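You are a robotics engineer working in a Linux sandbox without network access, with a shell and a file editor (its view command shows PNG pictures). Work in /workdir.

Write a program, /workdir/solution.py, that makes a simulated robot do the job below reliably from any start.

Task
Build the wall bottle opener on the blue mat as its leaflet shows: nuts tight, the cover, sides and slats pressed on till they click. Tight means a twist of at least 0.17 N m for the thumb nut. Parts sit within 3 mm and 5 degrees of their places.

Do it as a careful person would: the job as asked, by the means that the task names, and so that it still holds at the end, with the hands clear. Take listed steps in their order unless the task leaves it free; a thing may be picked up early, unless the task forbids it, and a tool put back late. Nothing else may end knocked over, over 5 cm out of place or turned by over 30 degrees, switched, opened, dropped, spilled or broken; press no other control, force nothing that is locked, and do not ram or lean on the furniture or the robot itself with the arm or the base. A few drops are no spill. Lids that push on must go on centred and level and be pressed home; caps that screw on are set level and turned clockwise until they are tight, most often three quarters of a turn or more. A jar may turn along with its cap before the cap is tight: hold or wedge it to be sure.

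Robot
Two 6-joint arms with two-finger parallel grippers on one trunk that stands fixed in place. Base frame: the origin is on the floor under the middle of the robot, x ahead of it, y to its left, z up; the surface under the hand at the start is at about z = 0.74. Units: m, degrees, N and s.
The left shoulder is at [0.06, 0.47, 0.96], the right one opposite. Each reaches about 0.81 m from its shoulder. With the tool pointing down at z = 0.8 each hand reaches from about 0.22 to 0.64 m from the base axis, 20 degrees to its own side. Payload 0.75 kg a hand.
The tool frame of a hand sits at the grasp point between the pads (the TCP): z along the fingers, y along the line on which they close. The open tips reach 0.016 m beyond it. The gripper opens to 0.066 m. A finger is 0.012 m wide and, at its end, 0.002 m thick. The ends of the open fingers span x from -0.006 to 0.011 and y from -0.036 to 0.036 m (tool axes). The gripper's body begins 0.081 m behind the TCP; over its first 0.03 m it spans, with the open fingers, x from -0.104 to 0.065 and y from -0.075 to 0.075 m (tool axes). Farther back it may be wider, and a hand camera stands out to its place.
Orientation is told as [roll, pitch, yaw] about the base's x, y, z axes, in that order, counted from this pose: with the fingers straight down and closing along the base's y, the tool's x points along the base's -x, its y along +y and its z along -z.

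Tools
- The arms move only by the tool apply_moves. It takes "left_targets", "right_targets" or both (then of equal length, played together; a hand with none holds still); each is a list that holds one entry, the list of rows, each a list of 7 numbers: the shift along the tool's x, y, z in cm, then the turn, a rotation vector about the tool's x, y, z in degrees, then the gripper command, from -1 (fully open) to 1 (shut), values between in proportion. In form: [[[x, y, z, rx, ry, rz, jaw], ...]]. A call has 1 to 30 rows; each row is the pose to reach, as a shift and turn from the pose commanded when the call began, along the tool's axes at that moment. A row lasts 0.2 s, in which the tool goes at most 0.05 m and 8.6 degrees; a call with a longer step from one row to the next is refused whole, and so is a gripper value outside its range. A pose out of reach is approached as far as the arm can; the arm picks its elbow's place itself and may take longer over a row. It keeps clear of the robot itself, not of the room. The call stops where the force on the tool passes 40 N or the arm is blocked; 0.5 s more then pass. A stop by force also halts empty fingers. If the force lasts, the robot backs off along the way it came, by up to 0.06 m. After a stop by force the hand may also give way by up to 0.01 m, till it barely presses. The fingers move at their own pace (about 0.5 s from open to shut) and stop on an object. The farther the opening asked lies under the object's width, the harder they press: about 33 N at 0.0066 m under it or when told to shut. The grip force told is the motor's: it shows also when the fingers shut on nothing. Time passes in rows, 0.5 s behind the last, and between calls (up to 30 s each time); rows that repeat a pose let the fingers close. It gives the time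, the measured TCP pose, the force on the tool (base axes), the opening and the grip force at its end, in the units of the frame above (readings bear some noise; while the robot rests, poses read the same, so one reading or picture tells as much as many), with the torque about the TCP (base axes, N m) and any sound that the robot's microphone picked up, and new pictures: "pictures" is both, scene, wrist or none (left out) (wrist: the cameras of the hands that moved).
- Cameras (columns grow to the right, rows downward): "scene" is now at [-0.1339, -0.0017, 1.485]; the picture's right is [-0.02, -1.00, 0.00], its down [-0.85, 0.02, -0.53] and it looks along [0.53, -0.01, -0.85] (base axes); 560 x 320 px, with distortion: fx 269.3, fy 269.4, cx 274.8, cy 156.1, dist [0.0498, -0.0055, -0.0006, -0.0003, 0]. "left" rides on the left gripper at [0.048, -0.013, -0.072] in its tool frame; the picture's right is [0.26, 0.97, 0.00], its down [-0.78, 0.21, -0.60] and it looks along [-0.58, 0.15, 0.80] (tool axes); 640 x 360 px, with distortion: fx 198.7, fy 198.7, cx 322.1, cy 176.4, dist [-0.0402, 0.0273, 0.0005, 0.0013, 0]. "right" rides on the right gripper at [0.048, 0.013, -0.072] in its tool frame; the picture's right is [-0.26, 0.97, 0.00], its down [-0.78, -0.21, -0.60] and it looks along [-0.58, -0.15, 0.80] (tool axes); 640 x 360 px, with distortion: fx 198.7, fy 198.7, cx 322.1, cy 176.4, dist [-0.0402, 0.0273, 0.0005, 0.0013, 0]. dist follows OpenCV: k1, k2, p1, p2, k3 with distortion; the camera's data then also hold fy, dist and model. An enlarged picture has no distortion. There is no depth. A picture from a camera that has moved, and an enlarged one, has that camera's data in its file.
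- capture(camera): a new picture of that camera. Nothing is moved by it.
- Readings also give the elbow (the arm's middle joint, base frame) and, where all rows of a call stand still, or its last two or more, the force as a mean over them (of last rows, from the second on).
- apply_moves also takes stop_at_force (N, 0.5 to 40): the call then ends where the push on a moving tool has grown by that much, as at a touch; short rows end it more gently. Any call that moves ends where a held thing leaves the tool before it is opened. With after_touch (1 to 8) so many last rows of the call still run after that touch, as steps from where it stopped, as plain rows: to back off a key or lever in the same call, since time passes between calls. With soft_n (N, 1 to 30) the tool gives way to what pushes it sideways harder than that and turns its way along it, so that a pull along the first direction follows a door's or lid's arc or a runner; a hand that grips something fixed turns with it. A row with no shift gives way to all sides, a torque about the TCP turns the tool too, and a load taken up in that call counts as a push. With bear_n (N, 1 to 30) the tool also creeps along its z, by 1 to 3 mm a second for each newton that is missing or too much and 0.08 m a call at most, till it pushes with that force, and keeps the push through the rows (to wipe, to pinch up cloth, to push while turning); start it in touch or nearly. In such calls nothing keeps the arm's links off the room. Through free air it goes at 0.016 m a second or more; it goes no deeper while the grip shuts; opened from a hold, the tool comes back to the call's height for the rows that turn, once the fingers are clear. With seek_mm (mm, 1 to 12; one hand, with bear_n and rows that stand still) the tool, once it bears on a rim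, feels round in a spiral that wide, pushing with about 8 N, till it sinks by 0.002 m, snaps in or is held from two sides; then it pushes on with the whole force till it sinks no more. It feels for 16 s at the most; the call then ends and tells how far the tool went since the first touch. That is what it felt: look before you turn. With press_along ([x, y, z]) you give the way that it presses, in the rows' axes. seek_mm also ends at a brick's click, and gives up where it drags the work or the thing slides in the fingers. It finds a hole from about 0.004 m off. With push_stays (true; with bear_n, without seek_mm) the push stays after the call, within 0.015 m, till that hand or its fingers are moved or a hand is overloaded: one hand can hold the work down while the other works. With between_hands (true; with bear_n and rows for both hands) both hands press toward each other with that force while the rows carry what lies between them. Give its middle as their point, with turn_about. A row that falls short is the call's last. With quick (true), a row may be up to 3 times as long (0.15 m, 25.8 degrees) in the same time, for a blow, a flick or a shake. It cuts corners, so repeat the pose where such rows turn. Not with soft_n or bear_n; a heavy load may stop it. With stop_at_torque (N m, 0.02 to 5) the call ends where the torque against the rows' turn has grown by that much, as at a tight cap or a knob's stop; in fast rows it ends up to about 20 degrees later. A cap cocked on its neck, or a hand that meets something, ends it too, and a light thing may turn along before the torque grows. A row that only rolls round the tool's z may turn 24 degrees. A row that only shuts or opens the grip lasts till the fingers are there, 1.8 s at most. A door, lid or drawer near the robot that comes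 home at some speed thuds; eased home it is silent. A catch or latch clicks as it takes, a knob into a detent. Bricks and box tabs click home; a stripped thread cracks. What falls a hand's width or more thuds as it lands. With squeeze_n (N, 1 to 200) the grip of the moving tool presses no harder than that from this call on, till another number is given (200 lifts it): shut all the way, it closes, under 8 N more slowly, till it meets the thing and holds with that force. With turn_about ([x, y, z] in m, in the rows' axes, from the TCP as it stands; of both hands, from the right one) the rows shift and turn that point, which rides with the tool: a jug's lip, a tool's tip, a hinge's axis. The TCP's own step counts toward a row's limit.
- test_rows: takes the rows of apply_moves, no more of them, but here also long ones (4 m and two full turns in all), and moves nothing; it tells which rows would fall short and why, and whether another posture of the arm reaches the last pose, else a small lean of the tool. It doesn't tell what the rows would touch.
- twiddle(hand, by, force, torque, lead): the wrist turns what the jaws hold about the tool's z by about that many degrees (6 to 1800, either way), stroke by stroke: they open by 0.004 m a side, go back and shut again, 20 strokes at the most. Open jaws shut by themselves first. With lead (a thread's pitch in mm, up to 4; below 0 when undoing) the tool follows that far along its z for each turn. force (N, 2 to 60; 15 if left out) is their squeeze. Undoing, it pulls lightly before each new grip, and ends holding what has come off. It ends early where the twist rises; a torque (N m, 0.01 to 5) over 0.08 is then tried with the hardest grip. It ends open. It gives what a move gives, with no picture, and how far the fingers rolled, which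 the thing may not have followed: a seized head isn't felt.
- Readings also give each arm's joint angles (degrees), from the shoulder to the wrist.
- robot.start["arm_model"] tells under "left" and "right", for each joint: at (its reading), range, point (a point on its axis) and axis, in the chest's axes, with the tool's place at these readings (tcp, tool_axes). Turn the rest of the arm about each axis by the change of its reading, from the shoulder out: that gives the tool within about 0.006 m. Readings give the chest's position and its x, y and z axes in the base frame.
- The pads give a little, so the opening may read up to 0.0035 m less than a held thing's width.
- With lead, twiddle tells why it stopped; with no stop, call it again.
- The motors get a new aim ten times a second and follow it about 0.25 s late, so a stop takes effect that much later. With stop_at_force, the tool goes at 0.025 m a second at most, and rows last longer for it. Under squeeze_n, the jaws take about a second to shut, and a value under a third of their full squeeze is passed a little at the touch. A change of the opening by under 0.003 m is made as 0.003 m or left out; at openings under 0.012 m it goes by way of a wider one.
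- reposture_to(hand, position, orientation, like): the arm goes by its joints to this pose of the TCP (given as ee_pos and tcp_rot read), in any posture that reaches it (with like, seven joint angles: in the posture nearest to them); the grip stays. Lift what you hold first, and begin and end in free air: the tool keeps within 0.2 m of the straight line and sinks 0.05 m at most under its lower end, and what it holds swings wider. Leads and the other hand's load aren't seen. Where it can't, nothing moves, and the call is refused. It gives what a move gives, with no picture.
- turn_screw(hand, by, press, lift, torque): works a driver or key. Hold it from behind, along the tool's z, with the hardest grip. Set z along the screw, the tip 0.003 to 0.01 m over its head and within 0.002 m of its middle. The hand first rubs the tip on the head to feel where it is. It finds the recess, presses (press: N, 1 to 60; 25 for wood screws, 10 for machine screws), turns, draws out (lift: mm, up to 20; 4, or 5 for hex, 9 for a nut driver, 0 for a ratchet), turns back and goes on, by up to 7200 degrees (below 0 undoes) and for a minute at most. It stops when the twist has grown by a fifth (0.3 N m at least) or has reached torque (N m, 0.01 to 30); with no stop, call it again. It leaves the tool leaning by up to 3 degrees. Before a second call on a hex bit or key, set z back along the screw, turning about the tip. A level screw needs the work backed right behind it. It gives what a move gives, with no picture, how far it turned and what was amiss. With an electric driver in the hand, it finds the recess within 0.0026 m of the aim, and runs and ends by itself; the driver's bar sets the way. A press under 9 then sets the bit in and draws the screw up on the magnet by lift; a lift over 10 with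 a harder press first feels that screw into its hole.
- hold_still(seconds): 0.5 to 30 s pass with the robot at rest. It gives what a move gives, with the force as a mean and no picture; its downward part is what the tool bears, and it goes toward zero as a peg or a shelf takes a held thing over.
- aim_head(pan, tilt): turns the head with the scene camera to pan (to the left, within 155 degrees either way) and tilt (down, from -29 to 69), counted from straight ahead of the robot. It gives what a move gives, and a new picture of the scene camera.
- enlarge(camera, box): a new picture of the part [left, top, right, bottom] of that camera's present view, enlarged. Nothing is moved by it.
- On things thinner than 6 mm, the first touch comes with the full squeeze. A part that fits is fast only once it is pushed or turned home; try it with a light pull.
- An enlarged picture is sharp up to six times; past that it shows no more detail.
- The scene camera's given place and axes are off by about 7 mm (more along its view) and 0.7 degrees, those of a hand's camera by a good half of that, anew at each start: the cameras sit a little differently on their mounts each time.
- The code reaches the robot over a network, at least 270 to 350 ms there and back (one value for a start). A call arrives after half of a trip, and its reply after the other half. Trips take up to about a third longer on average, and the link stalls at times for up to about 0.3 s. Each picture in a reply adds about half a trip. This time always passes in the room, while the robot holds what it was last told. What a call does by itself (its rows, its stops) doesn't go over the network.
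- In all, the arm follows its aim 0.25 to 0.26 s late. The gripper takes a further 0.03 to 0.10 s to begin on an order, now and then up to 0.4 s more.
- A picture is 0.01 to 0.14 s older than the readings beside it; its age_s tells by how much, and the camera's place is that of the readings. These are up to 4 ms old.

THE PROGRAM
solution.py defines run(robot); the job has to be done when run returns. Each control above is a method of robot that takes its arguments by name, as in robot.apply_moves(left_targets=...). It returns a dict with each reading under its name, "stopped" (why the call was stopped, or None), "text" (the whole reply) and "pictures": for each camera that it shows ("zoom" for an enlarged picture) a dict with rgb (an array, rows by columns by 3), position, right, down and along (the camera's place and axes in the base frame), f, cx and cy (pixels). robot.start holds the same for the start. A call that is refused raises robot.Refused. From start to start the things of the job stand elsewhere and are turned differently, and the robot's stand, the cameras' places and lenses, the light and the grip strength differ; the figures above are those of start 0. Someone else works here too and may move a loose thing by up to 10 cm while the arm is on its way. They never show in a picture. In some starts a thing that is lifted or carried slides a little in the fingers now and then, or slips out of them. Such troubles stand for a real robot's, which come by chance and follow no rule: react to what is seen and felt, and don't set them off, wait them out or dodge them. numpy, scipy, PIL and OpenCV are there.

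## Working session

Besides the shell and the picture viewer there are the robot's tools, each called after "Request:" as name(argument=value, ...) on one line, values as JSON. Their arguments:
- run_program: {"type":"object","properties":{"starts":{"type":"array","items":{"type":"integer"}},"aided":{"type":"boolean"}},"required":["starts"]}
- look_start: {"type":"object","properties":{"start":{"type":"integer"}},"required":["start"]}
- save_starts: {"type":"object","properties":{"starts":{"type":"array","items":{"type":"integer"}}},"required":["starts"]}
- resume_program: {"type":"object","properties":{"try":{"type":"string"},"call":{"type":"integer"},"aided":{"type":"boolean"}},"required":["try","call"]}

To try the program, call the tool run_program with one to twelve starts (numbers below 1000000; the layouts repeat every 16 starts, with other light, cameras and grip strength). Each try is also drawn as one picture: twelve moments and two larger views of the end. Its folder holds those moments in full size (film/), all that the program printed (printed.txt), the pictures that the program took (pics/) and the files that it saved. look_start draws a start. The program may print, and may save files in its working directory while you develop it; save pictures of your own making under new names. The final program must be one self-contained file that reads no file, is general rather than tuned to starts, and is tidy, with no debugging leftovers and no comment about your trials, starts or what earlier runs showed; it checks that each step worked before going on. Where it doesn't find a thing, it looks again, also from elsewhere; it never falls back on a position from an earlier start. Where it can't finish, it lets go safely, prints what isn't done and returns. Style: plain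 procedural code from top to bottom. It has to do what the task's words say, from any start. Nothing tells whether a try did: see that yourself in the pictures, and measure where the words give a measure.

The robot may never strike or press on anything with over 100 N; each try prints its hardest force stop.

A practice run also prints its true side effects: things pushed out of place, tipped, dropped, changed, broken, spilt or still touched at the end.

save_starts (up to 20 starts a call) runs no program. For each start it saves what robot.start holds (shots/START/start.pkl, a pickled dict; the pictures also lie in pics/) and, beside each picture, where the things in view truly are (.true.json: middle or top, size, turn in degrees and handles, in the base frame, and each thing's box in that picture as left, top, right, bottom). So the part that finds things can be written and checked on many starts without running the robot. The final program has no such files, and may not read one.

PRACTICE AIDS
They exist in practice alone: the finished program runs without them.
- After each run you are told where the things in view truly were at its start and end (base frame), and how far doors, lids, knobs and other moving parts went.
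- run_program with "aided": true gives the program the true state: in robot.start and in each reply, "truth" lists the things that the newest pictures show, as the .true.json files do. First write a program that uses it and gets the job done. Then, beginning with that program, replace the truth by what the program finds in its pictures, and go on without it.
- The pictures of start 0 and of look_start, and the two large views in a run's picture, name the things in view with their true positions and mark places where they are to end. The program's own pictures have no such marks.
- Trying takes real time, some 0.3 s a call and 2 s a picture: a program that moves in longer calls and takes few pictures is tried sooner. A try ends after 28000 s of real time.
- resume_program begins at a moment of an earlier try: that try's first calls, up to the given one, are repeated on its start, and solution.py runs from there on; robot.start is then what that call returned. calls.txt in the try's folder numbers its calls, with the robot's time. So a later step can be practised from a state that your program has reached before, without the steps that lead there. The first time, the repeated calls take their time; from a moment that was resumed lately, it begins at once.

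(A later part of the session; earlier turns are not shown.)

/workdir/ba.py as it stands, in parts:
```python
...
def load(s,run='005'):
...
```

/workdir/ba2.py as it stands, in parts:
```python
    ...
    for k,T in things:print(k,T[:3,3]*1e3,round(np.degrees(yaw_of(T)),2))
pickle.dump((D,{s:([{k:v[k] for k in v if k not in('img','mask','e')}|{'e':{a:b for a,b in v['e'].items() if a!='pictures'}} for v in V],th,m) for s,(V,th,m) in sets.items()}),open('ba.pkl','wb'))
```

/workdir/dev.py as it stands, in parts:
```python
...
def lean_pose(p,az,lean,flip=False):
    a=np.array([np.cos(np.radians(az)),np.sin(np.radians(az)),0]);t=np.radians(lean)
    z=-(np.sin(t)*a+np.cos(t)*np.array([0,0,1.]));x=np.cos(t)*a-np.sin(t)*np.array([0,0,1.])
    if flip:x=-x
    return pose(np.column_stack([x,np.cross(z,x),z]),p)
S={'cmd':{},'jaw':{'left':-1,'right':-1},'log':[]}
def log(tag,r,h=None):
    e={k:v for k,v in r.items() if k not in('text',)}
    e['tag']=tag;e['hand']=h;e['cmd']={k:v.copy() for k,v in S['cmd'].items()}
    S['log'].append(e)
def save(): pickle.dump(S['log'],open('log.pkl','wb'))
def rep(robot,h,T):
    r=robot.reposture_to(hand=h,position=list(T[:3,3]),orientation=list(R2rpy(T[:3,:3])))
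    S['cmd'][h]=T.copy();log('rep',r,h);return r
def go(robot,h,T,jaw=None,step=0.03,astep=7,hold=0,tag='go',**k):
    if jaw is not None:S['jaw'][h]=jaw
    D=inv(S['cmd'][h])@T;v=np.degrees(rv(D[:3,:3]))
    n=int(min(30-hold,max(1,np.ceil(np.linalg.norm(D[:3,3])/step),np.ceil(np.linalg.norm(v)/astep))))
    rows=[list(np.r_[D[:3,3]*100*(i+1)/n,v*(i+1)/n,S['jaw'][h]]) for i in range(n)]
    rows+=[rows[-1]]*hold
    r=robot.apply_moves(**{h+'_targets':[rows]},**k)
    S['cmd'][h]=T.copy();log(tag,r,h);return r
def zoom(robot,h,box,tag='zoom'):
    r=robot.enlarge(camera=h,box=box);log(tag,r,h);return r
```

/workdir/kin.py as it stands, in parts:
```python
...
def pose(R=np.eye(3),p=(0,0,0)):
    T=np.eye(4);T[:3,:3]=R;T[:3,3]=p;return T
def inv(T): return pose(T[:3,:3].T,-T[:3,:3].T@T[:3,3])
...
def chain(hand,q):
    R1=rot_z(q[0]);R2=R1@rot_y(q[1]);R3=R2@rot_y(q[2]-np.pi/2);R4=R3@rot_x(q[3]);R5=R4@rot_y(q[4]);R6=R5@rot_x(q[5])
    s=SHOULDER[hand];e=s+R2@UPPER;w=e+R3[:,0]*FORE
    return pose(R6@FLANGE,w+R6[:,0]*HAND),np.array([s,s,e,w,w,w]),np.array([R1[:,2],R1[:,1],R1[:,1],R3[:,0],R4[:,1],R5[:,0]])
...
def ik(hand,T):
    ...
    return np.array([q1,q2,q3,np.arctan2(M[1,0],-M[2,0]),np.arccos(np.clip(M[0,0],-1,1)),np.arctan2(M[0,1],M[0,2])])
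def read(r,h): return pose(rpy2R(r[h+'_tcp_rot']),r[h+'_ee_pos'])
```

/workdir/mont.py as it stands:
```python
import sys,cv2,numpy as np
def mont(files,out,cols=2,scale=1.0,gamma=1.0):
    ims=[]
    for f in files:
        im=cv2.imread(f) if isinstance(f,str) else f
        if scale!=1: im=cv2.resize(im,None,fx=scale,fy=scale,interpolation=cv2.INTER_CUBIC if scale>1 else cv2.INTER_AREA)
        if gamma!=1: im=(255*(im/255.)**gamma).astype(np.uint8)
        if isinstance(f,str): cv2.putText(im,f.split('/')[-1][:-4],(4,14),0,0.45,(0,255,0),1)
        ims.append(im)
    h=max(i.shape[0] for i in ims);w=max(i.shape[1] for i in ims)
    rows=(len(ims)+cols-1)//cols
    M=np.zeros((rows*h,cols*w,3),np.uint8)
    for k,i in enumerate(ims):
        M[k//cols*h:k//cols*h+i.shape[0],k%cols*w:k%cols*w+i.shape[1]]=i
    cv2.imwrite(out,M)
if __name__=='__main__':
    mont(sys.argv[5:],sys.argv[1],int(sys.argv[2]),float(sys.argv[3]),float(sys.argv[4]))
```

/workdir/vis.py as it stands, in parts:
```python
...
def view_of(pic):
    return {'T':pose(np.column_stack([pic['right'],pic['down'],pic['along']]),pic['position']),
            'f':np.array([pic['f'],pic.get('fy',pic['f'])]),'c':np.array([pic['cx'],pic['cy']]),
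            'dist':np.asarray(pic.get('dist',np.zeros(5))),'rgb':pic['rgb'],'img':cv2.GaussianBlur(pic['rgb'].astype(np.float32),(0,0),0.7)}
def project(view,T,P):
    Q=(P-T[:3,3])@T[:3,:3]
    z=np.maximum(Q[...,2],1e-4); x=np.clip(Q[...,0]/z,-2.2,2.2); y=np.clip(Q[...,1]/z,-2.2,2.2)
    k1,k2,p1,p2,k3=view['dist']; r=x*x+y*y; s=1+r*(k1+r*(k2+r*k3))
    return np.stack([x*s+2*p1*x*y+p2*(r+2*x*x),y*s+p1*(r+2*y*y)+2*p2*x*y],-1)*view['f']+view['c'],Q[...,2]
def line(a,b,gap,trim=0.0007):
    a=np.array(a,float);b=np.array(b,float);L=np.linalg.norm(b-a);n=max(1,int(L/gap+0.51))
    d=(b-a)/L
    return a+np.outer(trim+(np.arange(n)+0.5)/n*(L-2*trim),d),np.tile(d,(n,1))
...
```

```bash
cd /workdir && cat > err.py <<'EOF'
from ba import *
from scipy.optimize import least_squares
D,sets=pickle.load(open('ba.pkl','rb'))
def grav(h,q):
    T,P,A=chain(h,q);s,e,w=P[0],P[2],P[3]
    ms=[(0.8,(s+e)/2+(e-s)*0.18,1),(0.75,e+(w-e)*0.55,2),(0.9,w+T[:3,2]*0.1-T[:3,0]*0.01,5)]
    tau=np.zeros(6)
    for m,c,last in ms:
        for j in range(last+1): tau[j]+=A[j]@np.cross(c-P[j],[0,0,-9.81*m])
    return tau
for s,(V,things,mount) in sets.items():
  for h in('right','left'):
    Vh=[v for v in V if v.get('hand')==h]
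    G=np.array([grav(h,v['q']) for v in Vh])
    def pred(x,v,g,mode):
        dq=x[:6]+(x[12:18]*g if mode>0 else 0)
        return fk(h,v['q']+dq)@pose(vr(x[9:12]),x[6:9])@mount[h]
    for mode in(0,1):
        def res(x):
            o=[]
            for v,g in zip(Vh,G):
                T=pred(x,v,g,mode);o.append(np.r_[(v['Tc'][:3,3]-T[:3,3])*1e3,np.degrees(rv(v['Tc'][:3,:3]@T[:3,:3].T))*3])
            return np.r_[np.concatenate(o),x*10]
        x=least_squares(res,np.zeros(18),loss='soft_l1').x;R=res(x)[:-18].reshape(-1,6)/[1,1,1,3,3,3]
        print(s,h,mode,'dq',np.degrees(x[:6]),'mount',x[6:9]*1e3,np.degrees(x[9:12]),'c',np.degrees(x[12:]),'\n    rms',1.48*np.median(np.abs(R),0))
    if s==0:
      for v,g in list(zip(Vh,G)):
        if v['cam']=='zoom':continue
        Tt=v['Tc']@inv(pose(vr(x[9:12]),x[6:9])@mount[h]);q=ik(h,Tt)
        if q is None:continue
        print(np.round(np.degrees(v['q'])),np.degrees(q-v['q']-x[:6]-x[12:]*g),np.degrees(ik(h,v['e']['cmd'][h])-v['q']),g[3:])
EOF
python3 err.py
```

```text
0 right 0 dq [-0.02 -1.7   2.09  1.92 -2.93  2.48] mount [-1.47 -3.79  5.65] [ 0.14 -0.26  2.48] c [0. 0. 0. 0. 0. 0.] 
    rms [1.12 1.69 1.08 0.17 0.24 0.17]
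0 right 1 dq [-0.02 -2.22  0.19  1.93 -2.93  2.49] mount [-2.44 -3.61  6.08] [ 0.11 -0.45  2.49] c [ 0.    0.04  0.56  0.78 -0.14 -0.36] 
    rms [0.61 1.77 0.67 0.21 0.22 0.09]
[41. 50. 55.  0. 77. 79.] [-0.25 -0.35  0.97  0.21 -0.69 -0.39] [ 0.62 -0.3  -1.46 -0.12  0.27  0.74] [ 0.08 -0.01 -0.  ]
[44. 47. 63. -8. 38. 13.] [ 0.11 -0.23  0.22 -0.73 -0.02  0.55] [-0.43 -2.34  0.03  0.73 -0.54 -0.99] [ 0.08  0.53 -0.  ]
[39. 50. 48. -0. 84.  3.] [-0.09 -0.33  0.88 -0.   -0.6   0.03] [-0.34 -0.62 -0.87  0.1   0.06 -0.23] [ 0.01  0.07 -0.  ]
[50. 44. 67. -0. 71. 72.] [-0.13  0.13 -0.03  0.32 -0.14 -0.34] [ 0.26 -2.2   0.25  0.12 -0.48  0.27] [ 0.08 -0.01 -0.  ]
[ 40.  51.  53.  23.  66. -67.] [ 0.08 -0.49  0.95 -0.02 -0.61 -0.2 ] [-0.2  -0.44 -1.47  0.12  0.34  0.08] [-0.38  0.15  0.  ]
[57. 47. 55. -0. 79. 53.] [-0.03  0.41 -0.69  0.26  0.29 -0.11] [ 0.34 -0.64 -0.96  0.08  0.16  0.45] [ 0.07  0.03 -0.  ]
[ 58.  52.  46. -20.  68.  53.] [ 0.01 -0.16 -0.   -0.    0.16  0.15] [ 0.41 -0.96 -0.43 -0.29 -0.67  0.49] [ 0.33  0.24 -0.  ]
[ 55.  41.  71. -11.  58.  46.] [ 0.11  0.35 -0.76 -0.04  0.57  0.09] [-0.07 -2.12 -0.22 -0.06  0.18 -0.08] [ 0.19  0.19 -0.  ]
[ 51.  49.  56. -36.  74.  91.] [ 0.07 -0.12  0.18 -0.25  0.17  0.18] [-0.27 -0.34 -1.52 -0.34  0.55  0.14] [ 0.55 -0.03 -0.  ]
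[ 40.  24. 102.  22.  36. -47.] [ 0.18  0.16 -0.38 -0.42  0.31  0.45] [-0.37 -1.56 -0.16  0.31  0.35 -0.42] [-0.19  0.29  0.  ]
[55. 35. 81. -0. 66. 82.] [-0.03  0.4  -0.52  0.26  0.14 -0.23] [ 0.34 -0.57 -0.69  0.07 -0.21  0.45] [ 0.08 -0.01 -0.  ]
[ 51.  38.  74. -26.  60.  75.] [ 0.08  0.17 -0.41 -0.11  0.33 -0.11] [-0.23 -0.4  -0.98 -0.23 -0.26 -0.26] [ 0.37  0.1  -0.  ]
[ 33.  25. 102.  45.  43. -87.] [-0.05  0.03 -0.17 -0.23  0.18  0.24] [-0.24 -0.57 -0.71  0.29 -0.16 -0.3 ] [-0.39  0.01  0.  ]
[ 61.  46.  64. -30.  48.  57.] [ 0.18  0.15 -0.56 -0.23  0.51  0.15] [ 0.37 -0.42 -1.33 -0.53  0.24  0.47] [ 0.35  0.29 -0.  ]
[48. 53. 41. -0. 87. 30.] [-0.12 -0.2   0.52  0.21 -0.29 -0.03] [-0.25 -0.87 -0.51  0.2  -0.21 -0.29] [ 0.05  0.05 -0.  ]
[ 48.  60.  39.   7.  59. -16.] [ 0.07 -0.8   1.46 -0.25 -0.52  0.11] [-0.38 -1.04 -0.07  0.46 -0.8  -0.6 ] [-0.11  0.41  0.  ]
[ 26.  45.  64.  35.  58. -73.] [-0.24 -0.47  0.89  0.28 -0.54 -0.56] [-0.1  -2.24 -0.12  0.5   0.29 -0.49] [-0.46  0.14  0.  ]
[ 43.  32.  92.  41.  39. -76.] [ 0.1   0.1  -0.16  0.02  0.    0.07] [ 0.01 -1.87 -0.17  0.18  0.    0.31] [-0.35  0.12  0.  ]
[ 70.  52.  52. -33.  89. 111.] [ 0.25  0.25 -0.46 -0.11  0.34  0.28] [ 0.25 -0.38 -1.28 -0.21  0.53  0.22] [ 0.54 -0.22 -0.  ]
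[ 55.  32.  87.  21.  43. -48.] [ 0.3   0.32 -0.78 -0.45  0.34  0.66] [-0.23 -0.54 -1.06 -0.11  0.28  0.04] [-0.23  0.28  0.  ]
[60. 52. 50. -0. 79. 51.] [ 0.01  0.17 -0.23  0.24 -0.04 -0.06] [ 0.21 -1.05 -0.16  0.17 -0.35  0.4 ] [ 0.07  0.03 -0.  ]
[ 47.  46.  61.  21.  59. -55.] [ 0.11 -0.17  0.25  0.03 -0.37 -0.1 ] [ 0.3  -0.26 -1.54  0.18  0.3  -0.06] [-0.32  0.24  0.  ]
[ 51.  47.  63.  13.  48. -31.] [ 0.11  0.05 -0.12 -0.01 -0.1   0.06] [ 0.08 -0.57 -0.21  0.23 -0.12  0.04] [-0.17  0.38  0.  ]
[ 40.  45.  63. -15.  69.  73.] [ 0.2  -1.64  3.8  -1.18 -3.45  1.36] [-0.25 -0.13 -1.33  0.03 -0.04  0.35] [ 0.28  0.07 -0.  ]
[ 35.  39.  73.  24.  58. -68.] [-0.03  0.01 -0.08 -0.11  0.1   0.02] [-0.32 -0.56 -0.93  0.44  0.07 -0.49] [-0.35  0.15  0.  ]
0 left 0 dq [ 0.32 -0.1   0.02 -1.53 -0.12  1.35] mount [ 2.18  0.48 -0.23] [-0.12 -0.3   1.35] c [0. 0. 0. 0. 0. 0.] 
    rms [0.57 0.66 0.41 0.06 0.1  0.07]
0 left 1 dq [ 0.32 -0.08 -0.67 -1.51 -0.11  1.35] mount [ 1.81  0.41 -0.22] [-0.1  -0.37  1.35] c [ 0.   -0.01  0.21  0.34 -0.08 -0.07] 
    rms [0.42 0.58 0.35 0.07 0.09 0.05]
[-50.  23. 103.  43.  37. -77.] [ 0.06 -0.05 -0.03 -0.14  0.11  0.17] [ 0.   -0.2  -0.33  0.35  0.08 -0.37] [-0.34  0.12  0.  ]
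[-36.  55.  41.   0.  86. -28.] [ 0.16  1.61 -3.2  -0.27  2.46  0.06] [ 0.05 -0.62 -0.79 -0.07  0.04 -0.02] [-0.04  0.06  0.  ]
[-56.  24.  97.  12.  38. -25.] [-0.08  0.09 -0.24  0.26  0.29 -0.17] [-0.09 -1.59 -0.13  0.14 -0.45 -0.15] [-0.12  0.38  0.  ]
[-43.  26.  97. -27.  46.  68.] [ 0.    0.02 -0.09 -0.08  0.05  0.01] [ 0.41 -0.34 -1.04 -0.54  0.1   0.52] [ 0.3   0.15 -0.  ]
[-64.  29.  89.  28.  61. -92.] [-0.13 -0.09  0.15  0.19 -0.12 -0.2 ] [-0.29 -0.4  -1.11 -0.14  0.27  0.02] [-0.39 -0.04  0.  ]
[-52.  30.  91.   0.  60. -37.] [-0.04  0.03  0.03  0.15 -0.11 -0.19] [ 0.33 -0.37 -1.09 -0.33  0.36  0.47] [-0.05  0.05  0.  ]
[-35.  40.  72. -27.  43.  48.] [-0.01 -0.12  0.14 -0.01 -0.16  0.04] [ 0.11 -0.2  -1.32 -0.31 -0.18  0.42] [ 0.29  0.36 -0.  ]
[-51.  33.  96. -39.  28.  62.] [-0.12  0.05  0.02 -0.12 -0.15  0.04] [-0.12 -1.8  -0.13 -0.35 -0.39  0.19] [ 0.23  0.25 -0.  ]
[-44.  54.  46.  -0.  82.  11.] [-0.01 -0.18  0.45 -0.   -0.29 -0.04] [ 0.15 -0.39 -1.32  0.02  0.26 -0.36] [ 0.02  0.06 -0.  ]
[-42.  30.  88.  -3.  50.  12.] [ 0.04  0.09 -0.14  0.04  0.05  0.05] [ 0.46 -1.9  -0.1  -0.44 -0.38  0.41] [ 0.05  0.27 -0.  ]
[-63.  20. 113.  50.  39. -95.] [-0.2   0.02  0.04  0.3   0.16 -0.39] [-0.25 -1.23  0.06  0.4   0.1  -0.52] [-0.35 -0.06  0.  ]
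[-52.  25. 101.  26.  38. -60.] [-0.01 -0.09  0.18  0.2  -0.09 -0.16] [-0.1  -0.5  -0.67  0.33  0.24 -0.08] [-0.24  0.21  0.  ]
[-38.  49.  55.   0.  77.  21.] [-0.02 -0.15  0.46  0.07 -0.39 -0.07] [ 0.11 -0.17 -1.64 -0.06  0.44  0.09] [ 0.03  0.06 -0.  ]
[-35.  49.  58.  -9.  63.  35.] [ 0.07 -0.02  0.05 -0.08  0.03  0.16] [ 0.22 -2.19 -0.51 -0.33  0.14  0.39] [ 0.16  0.22 -0.  ]
[-53.  42.  65.  15.  71. -80.] [ 0.04 -0.09  0.2  -0.03 -0.18  0.01] [-0.23 -0.18 -1.44  0.21  0.35 -0.37] [-0.29  0.03  0.  ]
[-31.  48.  55. -22.  65.  62.] [ 0.07 -0.45  0.87 -0.16 -0.63  0.32] [ 0.15 -0.14 -1.68 -0.35  0.43  0.1 ] [ 0.36  0.19 -0.  ]
[-50.  22. 103.  -9.  45.  32.] [-0.08  0.08 -0.09  0.1  -0.05 -0.09] [-0.11 -1.8  -0.08 -0.26 -0.11 -0.  ] [ 0.11  0.24 -0.  ]
[-49.  24.  99.  38.  37. -67.] [ 0.1  -0.12  0.08 -0.11 -0.09  0.22] [-0.57 -0.42 -1.05  0.17  0.29 -0.54] [-0.31  0.21  0.  ]
[-45.  37.  75.   0.  69.  -3.] [ 0.08  0.07 -0.07 -0.05  0.04  0.14] [ 0.41 -0.53 -0.86 -0.35  0.16  0.38] [-0.01  0.07  0.  ]
[ -64.   28.  100.   44.   53. -105.] [-0.15  0.05 -0.08 -0.07  0.06 -0.01] [-0.36 -0.41 -0.32  0.14  0.54 -0.08] [-0.44 -0.15  0.  ]
[-57.  45.  63.  36.  73. -95.] [-0.05 -0.16  0.36  0.16 -0.18 -0.34] [ 0.06 -0.61 -1.12  0.26  0.46  0.05] [-0.54 -0.07  0.  ]
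[-44.  34.  85.   0.  63. -12.] [ 0.04  0.14 -0.17 -0.02  0.16  0.09] [ 0.28 -1.73 -0.09 -0.14  0.22  0.33] [-0.02  0.06  0.  ]
[-58.  39.  67.   0.  75.  12.] [-0.13 -0.06  0.12  0.11 -0.16 -0.19] [-0.17 -0.31 -1.62 -0.11  0.38  0.38] [ 0.02  0.06 -0.  ]
[-49.  31.  94.  -4.  43.  13.] [-0.04  0.06 -0.12  0.08  0.15 -0.01] [-0.06 -1.66 -0.48 -0.26 -0.17  0.15] [ 0.05  0.27 -0.  ]
[-49.  47.  59.  25.  72. -85.] [ 0.15 -0.36  0.61 -0.16 -0.48  0.  ] [ 0.14 -0.31 -1.51  0.27  0.62 -0.35] [-0.42  0.02  0.  ]
[-46.  53.  40.   0.  88.  43.] [-0.04 -0.42  0.83  0.1  -0.49 -0.14] [ 0.17  0.07 -2.23 -0.13  0.79  0.31] [ 0.06  0.04 -0.  ]
14 right 0 dq [ 1.19  0.79 -0.89 -3.54  0.76  0.67] mount [-2.98  2.67  9.86] [-0.4  -0.37  0.67] c [0. 0. 0. 0. 0. 0.] 
    rms [0.92 0.51 0.7  0.12 0.12 0.08]
14 right 1 dq [ 1.18  0.28  1.09 -3.58  0.78  0.67] mount [-2.16  2.7   9.88] [-0.41 -0.2   0.67] c [ 0.    0.06 -0.56 -0.64  0.08  0.57] 
    rms [0.4  0.39 0.78 0.13 0.17 0.05]
14 left 0 dq [ 0.07 -0.6   0.91 -1.36 -1.83  0.89] mount [ 3.73  2.14 -3.88] [-0.21 -0.51  0.89] c [0. 0. 0. 0. 0. 0.] 
    rms [0.64 1.44 0.39 0.09 0.11 0.08]
14 left 1 dq [ 0.06 -0.66 -0.27 -1.36 -1.8   0.89] mount [ 3.54  2.15 -3.66] [-0.21 -0.52  0.89] c [-0.   -0.    0.35  0.19 -0.48  0.21] 
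    rms [0.63 1.1  0.32 0.11 0.1  0.06]
```

```bash
cd /workdir && cat > solution.py <<'EOF'
import sys; sys.path.insert(0,'/workdir')
from dev import *
def run(robot):
    log('start',robot.start)
    rep(robot,'left',lean_pose([0.25,0.35,1.05],180,0))
    rep(robot,'right',lean_pose([0.30,-0.30,1.0],180,0))
    log('head',robot.aim_head(pan=0,tilt=40))
    for h,T in (('right',lean_pose([0.52,-0.05,0.98],200,50)),('left',lean_pose([0.52,0.12,0.98],160,50))):
        go(robot,h,T)
        for j in (-1,-0.5,0,0.5,1):
            r=go(robot,h,T,jaw=j,hold=3,pictures='wrist',tag='fing');print(h,j,r[h+'_finger_gap'],r[h+'_finger_force'])
            zoom(robot,h,[200,70,440,205],'fingz')
        go(robot,h,lean_pose([0.25,0.35 if h=='left' else -0.3,1.05],180,0),jaw=-1)
    for az,lean,j in ((180,0,-1),(270,0,-1),(270,0,1),(180,50,-1),(180,50,1),(270,60,-1)):
        T=lean_pose([0.30,-0.05,1.0],az,lean)
        r=go(robot,'right',T,jaw=j,hold=2,pictures='scene',tag='body')
        p=r['pictures']['scene'];d=T[:3,3]-T[:3,2]*0.11-p['position'];u=p['cx']+p['f']*(d@p['right'])/(d@p['along']);v=p['cy']+p['f']*(d@p['down'])/(d@p['along'])
        zoom(robot,'scene',[int(u-110),int(v-62),int(u+110),int(v+62)],'bodyz')
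    go(robot,'right',lean_pose([0.50,0.0,0.88],270,50),jaw=-1,pictures='wrist',tag='panel')
    go(robot,'right',lean_pose([0.50,0.0,0.88],240,50),jaw=-1,pictures='wrist',tag='panel')
    h='right'
    def show(t,r): print(t,r['clock'],r[h+'_ee_pos'],r[h+'_tcp_rot'],r[h+'_wrist_force'],r.get(h+'_mean force'),r['stopped'],[l for l in r['text'].split('\n') if not l.startswith(('left','right_','chest','head','clock','right joints'))])
    show('a',go(robot,h,lean_pose([0.52,-0.03,0.83],235,30),jaw=1,hold=1))
    show('b',go(robot,h,lean_pose([0.52,-0.03,0.80],235,30),hold=1))
    show('c',go(robot,h,lean_pose([0.52,-0.03,0.75],235,30),stop_at_force=10))
    z=[[0,0,0,0,0,0,1]]
    show('d',robot.apply_moves(right_targets=[z*3]))
    dn=S['cmd'][h][:3,:3].T@[0,0,-1]
    show('e',robot.apply_moves(right_targets=[z*10],bear_n=10,press_along=list(dn)))
    show('f',robot.apply_moves(right_targets=[z*3]))
    show('e',robot.apply_moves(right_targets=[z*10],bear_n=25,press_along=list(dn)))
    show('f',robot.apply_moves(right_targets=[z*3]))
    for i in range(6): show('g',robot.apply_moves(right_targets=[[list(dn*0.4)+[0,0,0,1]]*2]))
    show('h',robot.apply_moves(right_targets=[[list(-dn*4)+[0,0,0,1]]*2]))
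    save()
EOF
```

```text
(no output)
```

Request:
run_program(starts=[0])

```text
start 0: the program ran to its end; ended at 92 s after 56 calls; force stops 1, the hardest at 40 N; side effects: none; picture: runs/006_start0/film.png
truly, at the start (base frame, m): back board middle [0.535, 0.04, 0.766], turned -90.0 degrees; pale plinth middle [0.32, 0.185, 0.757], turned -90.0 degrees; cast opener middle [0.394, 0.184, 0.762], turned -89.0 degrees; crate bottom middle [0.413, 0.04, 0.771], turned -90.0 degrees; magnet slug middle [0.259, 0.128, 0.75], turned -24.0 degrees; thumb nut middle [0.631, 0.213, 0.75], turned -102.0 degrees; crate side middle [0.313, 0.04, 0.777], turned -90.0 degrees; crate slat middle [0.358, -0.044, 0.757], turned -86.0 degrees; thumb nut middle [0.525, 0.255, 0.75], turned -102.0 degrees; crate side middle [0.363, 0.04, 0.777], turned -90.0 degrees; crate slat middle [0.36, -0.14, 0.757], turned -90.0 degrees; magnet cover middle [0.601, -0.193, 0.753], turned 38.0 degrees; end panel middle [0.505, 0.305, 0.874], turned 0.0 degrees; end panel middle [0.505, 0.368, 0.874], turned 0.0 degrees; long divider middle [0.335, 0.408, 0.786], turned -90.0 degrees; short divider middle [0.505, 0.433, 0.781], turned 0.0 degrees
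truly, at the end (base frame, m): back board middle [0.535, 0.04, 0.766], turned -90.0 degrees; pale plinth middle [0.32, 0.185, 0.757], turned -90.0 degrees; cast opener middle [0.394, 0.184, 0.762], turned -89.0 degrees; crate bottom middle [0.413, 0.04, 0.771], turned -90.0 degrees; magnet slug middle [0.259, 0.128, 0.75], turned -24.0 degrees; thumb nut middle [0.631, 0.213, 0.75], turned -102.0 degrees; crate side middle [0.313, 0.04, 0.777], turned -90.0 degrees; crate slat middle [0.358, -0.044, 0.757], turned -86.0 degrees; thumb nut middle [0.525, 0.255, 0.75], turned -102.0 degrees; crate side middle [0.363, 0.04, 0.777], turned -90.0 degrees; crate slat middle [0.36, -0.14, 0.757], turned -90.0 degrees; magnet cover middle [0.601, -0.193, 0.753], turned 38.0 degrees; long divider middle [0.335, 0.408, 0.786], turned -90.0 degrees; end panel middle [0.505, 0.368, 0.874], turned 0.0 degrees; end panel middle [0.505, 0.305, 0.874], turned 0.0 degrees; leaflet middle [0.779, 0.09, 0.873], turned -96.0 degrees
right -1 0.0661 0.1
right -0.5 0.05 0.1
right 0 0.0329 0.1
right 0.5 0.0161 0.0
right 1 0.0 25.7
left -1 0.0661 0.0
left -0.5 0.05 0.1
left 0 0.0329 0.0
left 0.5 0.0161 0.0
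left 1 0.0 25.4
a 69.4 [0.4845, -0.1594, 0.8122] [0.4, -24.8, 35.1] [-9.2, -6.7, 2.8] None None []
b 70.6 [0.487, -0.1576, 0.7858] [0.4, -25.2, 35.1] [0.2, 0.9, 3.0] None None []
c 73.4 [0.486, -0.1589, 0.7527] [0.6, -25.6, 34.8] [-2.2, -1.1, -1.0] None stopped in row 2 (right hand): the force on the tool changed by as much as was asked; the commanded pose now lies on the row's line, as far along as the tool got ["stopped in row 2 (right hand): the force on the tool changed by as much as was asked; the commanded pose now lies on the row's line, as far along as the tool got"]
d 74.8 [0.4859, -0.1589, 0.7527] [0.6, -25.5, 34.8] [-2.2, -0.3, -0.6] [-2.18, -0.69, -0.16] None []
e 77.5 [0.4873, -0.158, 0.7526] [0.4, -26.2, 35.0] [-8.0, -6.9, 12.7] [-7.69, -5.77, 11.88] None []
f 79.0 [0.4873, -0.158, 0.7526] [0.4, -26.2, 35.0] [-9.1, -6.4, 12.3] [-8.17, -6.84, 13.22] None []
e 81.7 [0.489, -0.1568, 0.7525] [0.4, -26.8, 35.0] [-16.1, -12.0, 29.8] [-15.45, -11.63, 27.14] None []
f 83.1 [0.489, -0.1568, 0.7525] [0.4, -26.8, 35.0] [-16.8, -12.9, 28.8] [-16.82, -12.37, 28.48] None []
g 84.4 [0.4874, -0.1547, 0.7528] [0.7, -26.8, 35.1] [-2.9, 0.6, -0.7] None stopped in row 2 (right hand): the force on the tool passed its limit at 40 N (the readings are from after the stop); the commanded pose is now the measured one ['stops so far: 1, the hardest at 40 N', 'stopped in row 2 (right hand): the force on the tool passed its limit at 40 N (the readings are from after the stop); the commanded pose is now the measured one']
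g 85.6 [0.4883, -0.1545, 0.7528] [0.7, -27.1, 35.0] [-4.1, -2.4, 5.0] None None ['stops so far: 1, the hardest at 40 N']
g 86.8 [0.4885, -0.1545, 0.7527] [0.7, -27.1, 35.0] [-10.8, -7.3, 12.7] None None ['stops so far: 1, the hardest at 40 N']
g 88.0 [0.4893, -0.1539, 0.7524] [0.7, -27.4, 35.0] [-11.5, -6.8, 17.0] None None ['stops so far: 1, the hardest at 40 N']
g 89.2 [0.4895, -0.1538, 0.7523] [0.8, -27.5, 34.9] [-15.2, -9.5, 22.8] None None ['stops so far: 1, the hardest at 40 N']
g 90.4 [0.4906, -0.1529, 0.7523] [0.8, -28.0, 35.0] [-16.6, -11.5, 27.7] None None ['stops so far: 1, the hardest at 40 N']
h 91.6 [0.487, -0.1558, 0.7644] [0.4, -26.2, 35.4] [5.1, 4.7, -7.1] None None ['stops so far: 1, the hardest at 40 N']
```

```bash
cd /workdir && python3 - <<'EOF'
from dev import *
from mont import mont
L=pickle.load(open('runs/006_start0/log.pkl','rb'))
for e in L:
    h=e['hand']
    if h in('left','right') and h+'_ee_pos' in e and e['tag'] not in('fing',):
        q=ik(h,e['cmd'][h])
        print(e['tag'],h,(e['cmd'][h][:3,3]-e[h+'_ee_pos'])*1e3,None if q is None else np.degrees(q),e['stopped'],{k:v for k,v in e.items() if not k.startswith(('left_','right_','chest','head','right joints','left joints')) and k not in('pictures','cmd','tag','hand','stopped','clock')})
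g=lambda t:[list(e['pictures'].values())[0]['rgb'][:,:,::-1].copy() for e in L if e['tag']==t]
mont(g('bodyz')+g('panel')+g('fing')[2:3],'v/a.png',3,0.9,0.7)
EOF
```

```text
rep left [-0.7  1.6  3.2] [-32.28 -25.46 116.75   0.    88.72 -32.28] None {}
rep right [ 1.  -1.3  5.3] [ 35.31 -10.95 113.68   0.    77.27  35.31] None {}
go right [ 1.7  7.4 14.3] [ 49.3   28.95  77.57 -41.33  34.59  55.74] None {}
go right [ 0.  -1.5  4.1] [ 41.82 -19.65 112.09   0.    87.55  41.82] None {}
go left [ 1.9 -6.  13. ] [-43.27  19.63  92.74  42.82  26.44 -55.14] None {}
go left [-2.3  2.3  3.3] [-32.28 -25.46 116.75   0.    88.72 -32.28] None {}
body right [0.1 5.  9.8] [60.26 25.7  65.2   0.   89.09 60.26] None {}
body right [-0.2  3.1  9.6] [ 60.26  25.7   65.2    0.    89.09 -29.74] None {}
body right [-0.6  3.2  9.7] [ 60.26  25.7   65.2    0.    89.09 -29.74] None {}
body right [0.  5.  9.2] [ 78.3   17.32  92.21 -53.56  68.82  98.21] None {}
body right [-0.6  3.8  8.7] [ 78.3   17.32  92.21 -53.56  68.82  98.21] None {}
body right [ 2.2 -1.4 13. ] [  45.83    5.23  115.54   79.49   37.86 -102.69] None {'right hand out of reach, approached as far as the arm can': "row 9 (row 9: the arm can't take that pose from this posture; short by 0.0 m and 5.0 degrees)"}
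panel right [ 19.4 121.9  18.5] [ 35.77  47.92  63.27  54.86  49.47 -84.46] None {}
panel right [ 14.8 124.   27.2] [ 42.88  38.93  80.54  48.51  17.53 -58.36] None {'right hand out of reach, approached as far as the arm can': "row 4 (row 4: the arm can't take that pose from this posture; short by 0.0 m and 7.0 degrees)"}
go right [ 35.5 129.4  17.8] [ 41.65  47.67  64.87  10.66  38.62 -19.98] None {}
go right [ 33.  127.6  14.2] [ 41.65  50.53  65.52  11.56  35.17 -21.1 ] None {}
go right [ 34.  128.9  -2.7] [ 41.65  56.07  65.06  13.26  30.22 -23.12] stopped in row 2 (right hand): the force on the tool changed by as much as was asked; the commanded pose now lies on the row's line, as far along as the tool got {'stopped in row 2 (right hand)': "the force on the tool changed by as much as was asked; the commanded pose now lies on the row's line, as far along as the tool got"}
```

View /workdir/v/a.png

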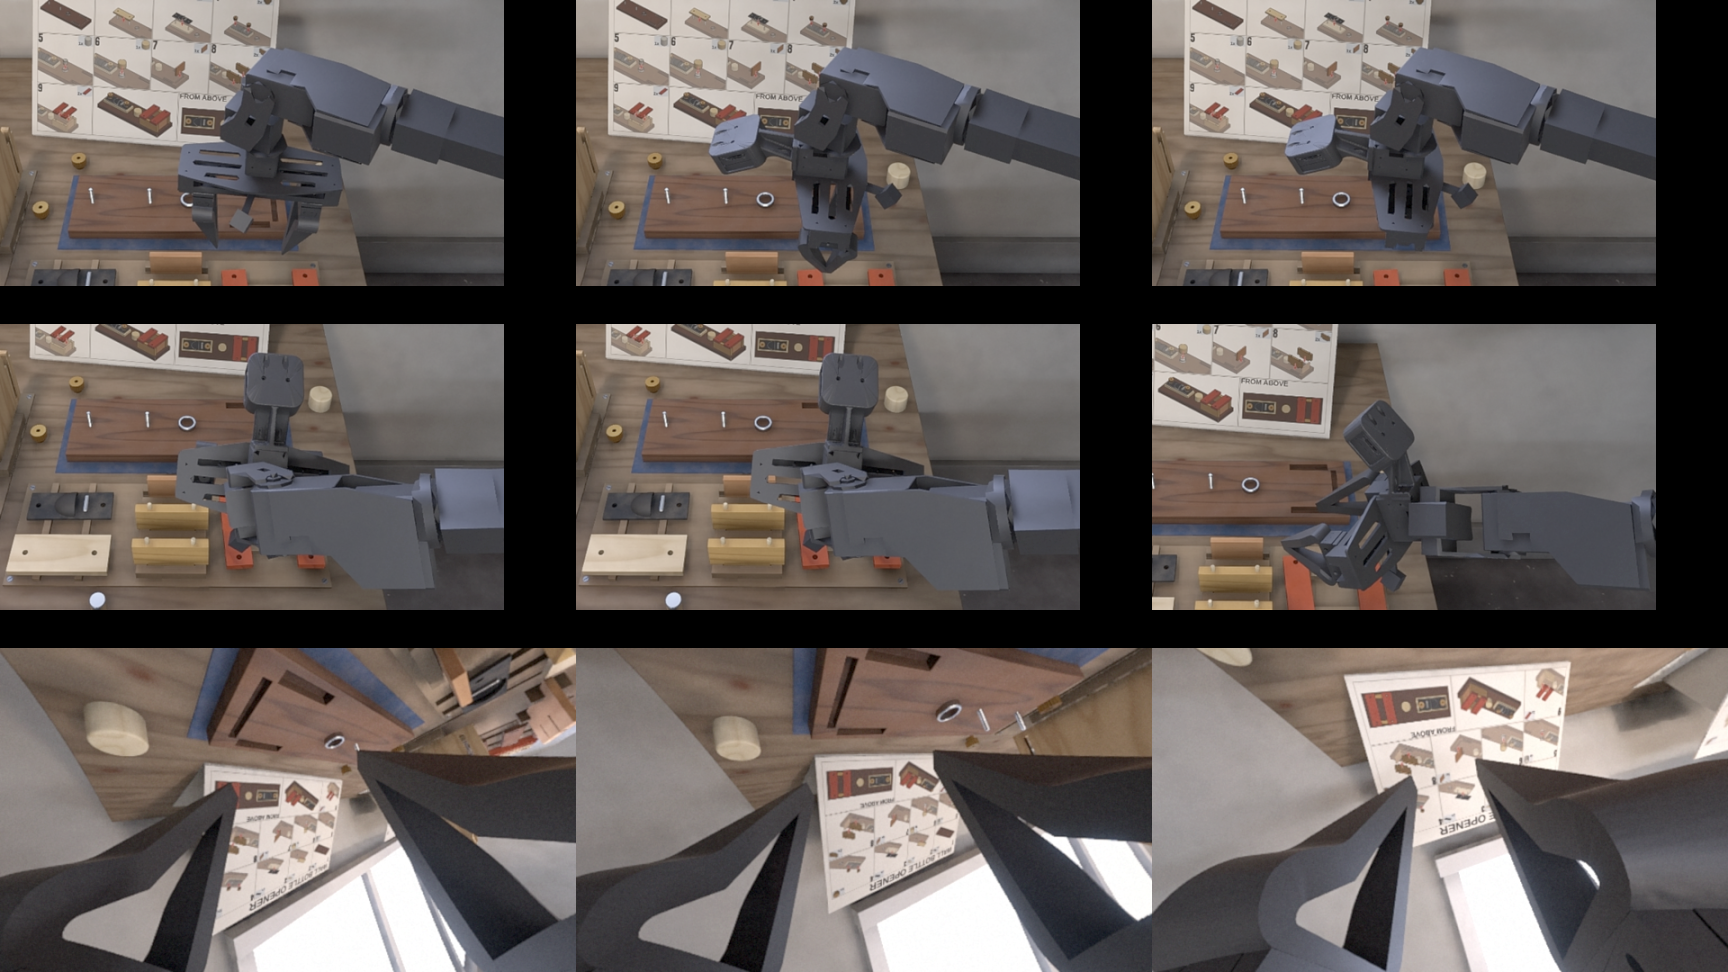

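```bash
cd /workdir && python3 - <<'EOF'
from dev import *
from mont import mont
import cv2
L=pickle.load(open('runs/006_start0/log.pkl','rb'))
g=lambda t:[list(e['pictures'].values())[0]['rgb'][:,:,::-1].copy() for e in L if e['tag']==t]
F=g('fing');Z=g('fingz')
ims=[]
for im in(F[0],Z[0],F[2],Z[2],F[4],Z[4]):
    im=(255*(im/255.)**0.5).astype('u1');im=cv2.resize(im,None,fx=1.5,fy=1.5,interpolation=cv2.INTER_CUBIC)
    for x in range(0,640,40): cv2.line(im,(int(x*1.5),0),(int(x*1.5),6),(0,0,255));cv2.putText(im,str(x),(int(x*1.5),18),0,0.35,(0,0,255))
    for y in range(0,360,40): cv2.line(im,(0,int(y*1.5)),(6,int(y*1.5)),(0,0,255));cv2.putText(im,str(y),(8,int(y*1.5)+4),0,0.35,(0,0,255))
    ims.append(im)
mont(ims,'v/a.png',2)
print([(p['f'],p['cx'],p['cy'],p['rgb'].shape) for e in L if e['tag']=='fingz' for p in e['pictures'].values()][:1])
EOF
```

```text
[(518.6, 326.5, 282.6, (358, 640, 3))]
```

View /workdir/v/a.png

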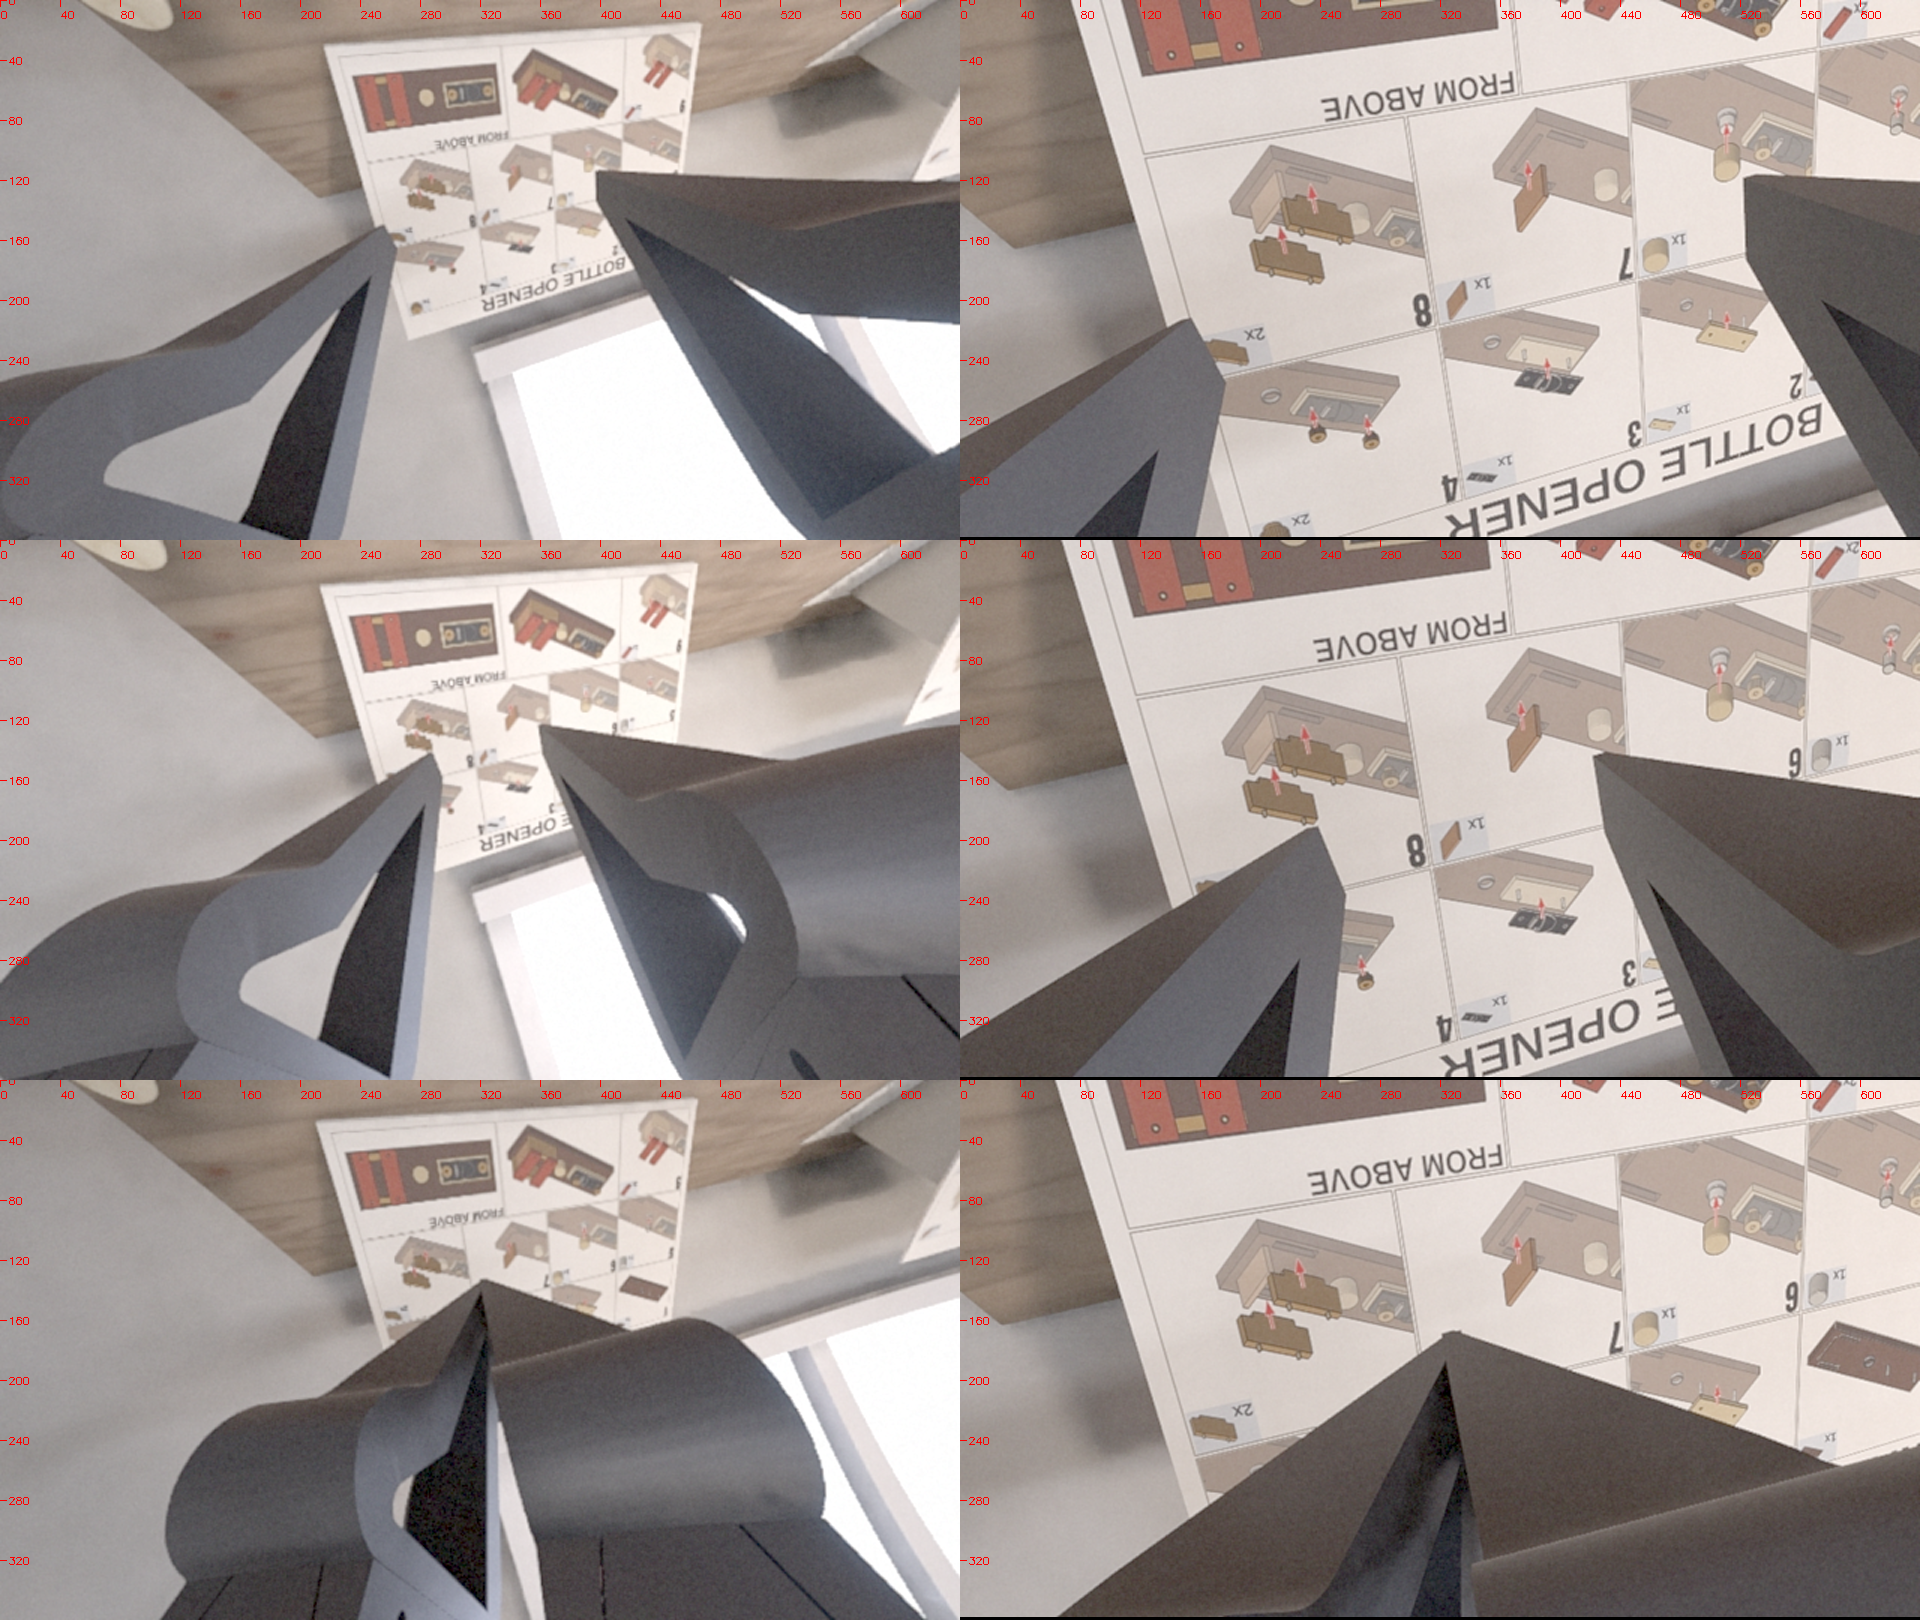

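```bash
cd /workdir && python3 - <<'EOF'
from vis import *
import pickle
from scipy.optimize import least_squares
np.set_printoptions(precision=2,suppress=True,linewidth=200)
L=pickle.load(open('runs/006_start0/log.pkl','rb'))
F=[e for e in L if e['tag']=='fing'];Z=[e for e in L if e['tag']=='fingz']
vF=view_of(F[0]['pictures']['right']);vZ=view_of(Z[0]['pictures']['zoom'])
mount=inv(read(F[0],'right'))@vF['T']
obs={'c1':[(vZ,-1,66.1,230,318),(vZ,1,66.1,784,177),(vZ,-1,32.9,357,287),(vZ,1,32.9,634,217)],
'c2':[(vZ,-1,66.1,266,381),(vZ,1,66.1,786,258),(vZ,-1,32.9,386,353),(vZ,1,32.9,644,288)],
'apex':[(vZ,-1,66.1,198,450),(vZ,1,66.1,862,301),(vZ,-1,32.9,340,418),(vZ,1,32.9,688,340)],
'knee':[(vF,-1,66.1,240,343),(vF,1,66.1,785,228),(vF,-1,32.9,315,328),(vF,1,32.9,635,260)],
'hknee':[(vF,-1,66.1,250,401),(vF,1,66.1,800,313),(vF,-1,32.9,335,385),(vF,1,32.9,650,340)],
'hbot':[(vF,1,66.1,823,518),(vF,-1,32.9,390,537),(vF,1,32.9,685,520),(vF,-1,0,487,530)],
'lobe':[(vF,-1,66.1,3,490),(vF,-1,32.9,177,435),(vF,1,32.9,797,425),(vF,-1,0,355,390)],
'lobebase':[(vF,-1,32.9,197,500),(vF,1,32.9,797,437),(vF,-1,0,372,477),(vF,1,0,535,452)],
}
K=list(obs)
def res(x):
    o=[];T=mount.copy();T[1,3]+=x[-1]*1e-3
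    for i,k in enumerate(K):
        for v,s,g,a,b in obs[k]:
            p=x[3*i:3*i+3]
            o.append(project(v,T,np.array([p[0],s*(g/2+p[1]),p[2]])*1e-3)[0]-((np.array([a,b])+.5)/1.5-.5))
    return np.concatenate(o)
s=least_squares(res,np.zeros(3*len(K)+1),loss='soft_l1');R=res(s.x).reshape(len(K),-1)
for i,k in enumerate(K):print(k,s.x[3*i:3*i+3],R[i])
print(s.x[-1],mount[:3,3])
EOF
```

```text
c1 [12.89 -0.15 11.05] [-0.26 -0.6   1.88  1.51  1.11 -1.21  0.02  0.04]
c2 [ 3.19 -0.29 11.54] [-0.34 -1.03  0.86  0.2   1.05 -1.26  0.27  2.32]
apex [ 6.59  1.62 -6.3 ] [-0.15 -0.84  1.7   0.44  1.1  -0.66 -0.    0.4 ]
knee [ 23.37   5.72 -42.27] [-6.01 -1.4   0.02  2.07  5.29 -3.56  0.68  0.38]
hknee [ 14.96   5.76 -47.59] [-1.82 -0.13 -0.37  0.42  2.88  0.89  0.44 -2.04]
hbot [-12.2    6.85 -59.63] [ 0.4   0.15  1.11  0.17 -1.01 -0.77 -1.82  0.47]
lobe [ 27.88   7.92 -60.93] [ -0.35  -0.41   1.7   11.42  -0.65 -37.52  -5.95  25.24]
lobebase [ 24.64   6.75 -63.48] [-0.36 -0.68 -2.54 -0.32 -2.3   0.36  0.45  5.8 ]
-3.664938365478268 [ 0.05  0.01 -0.07]
```

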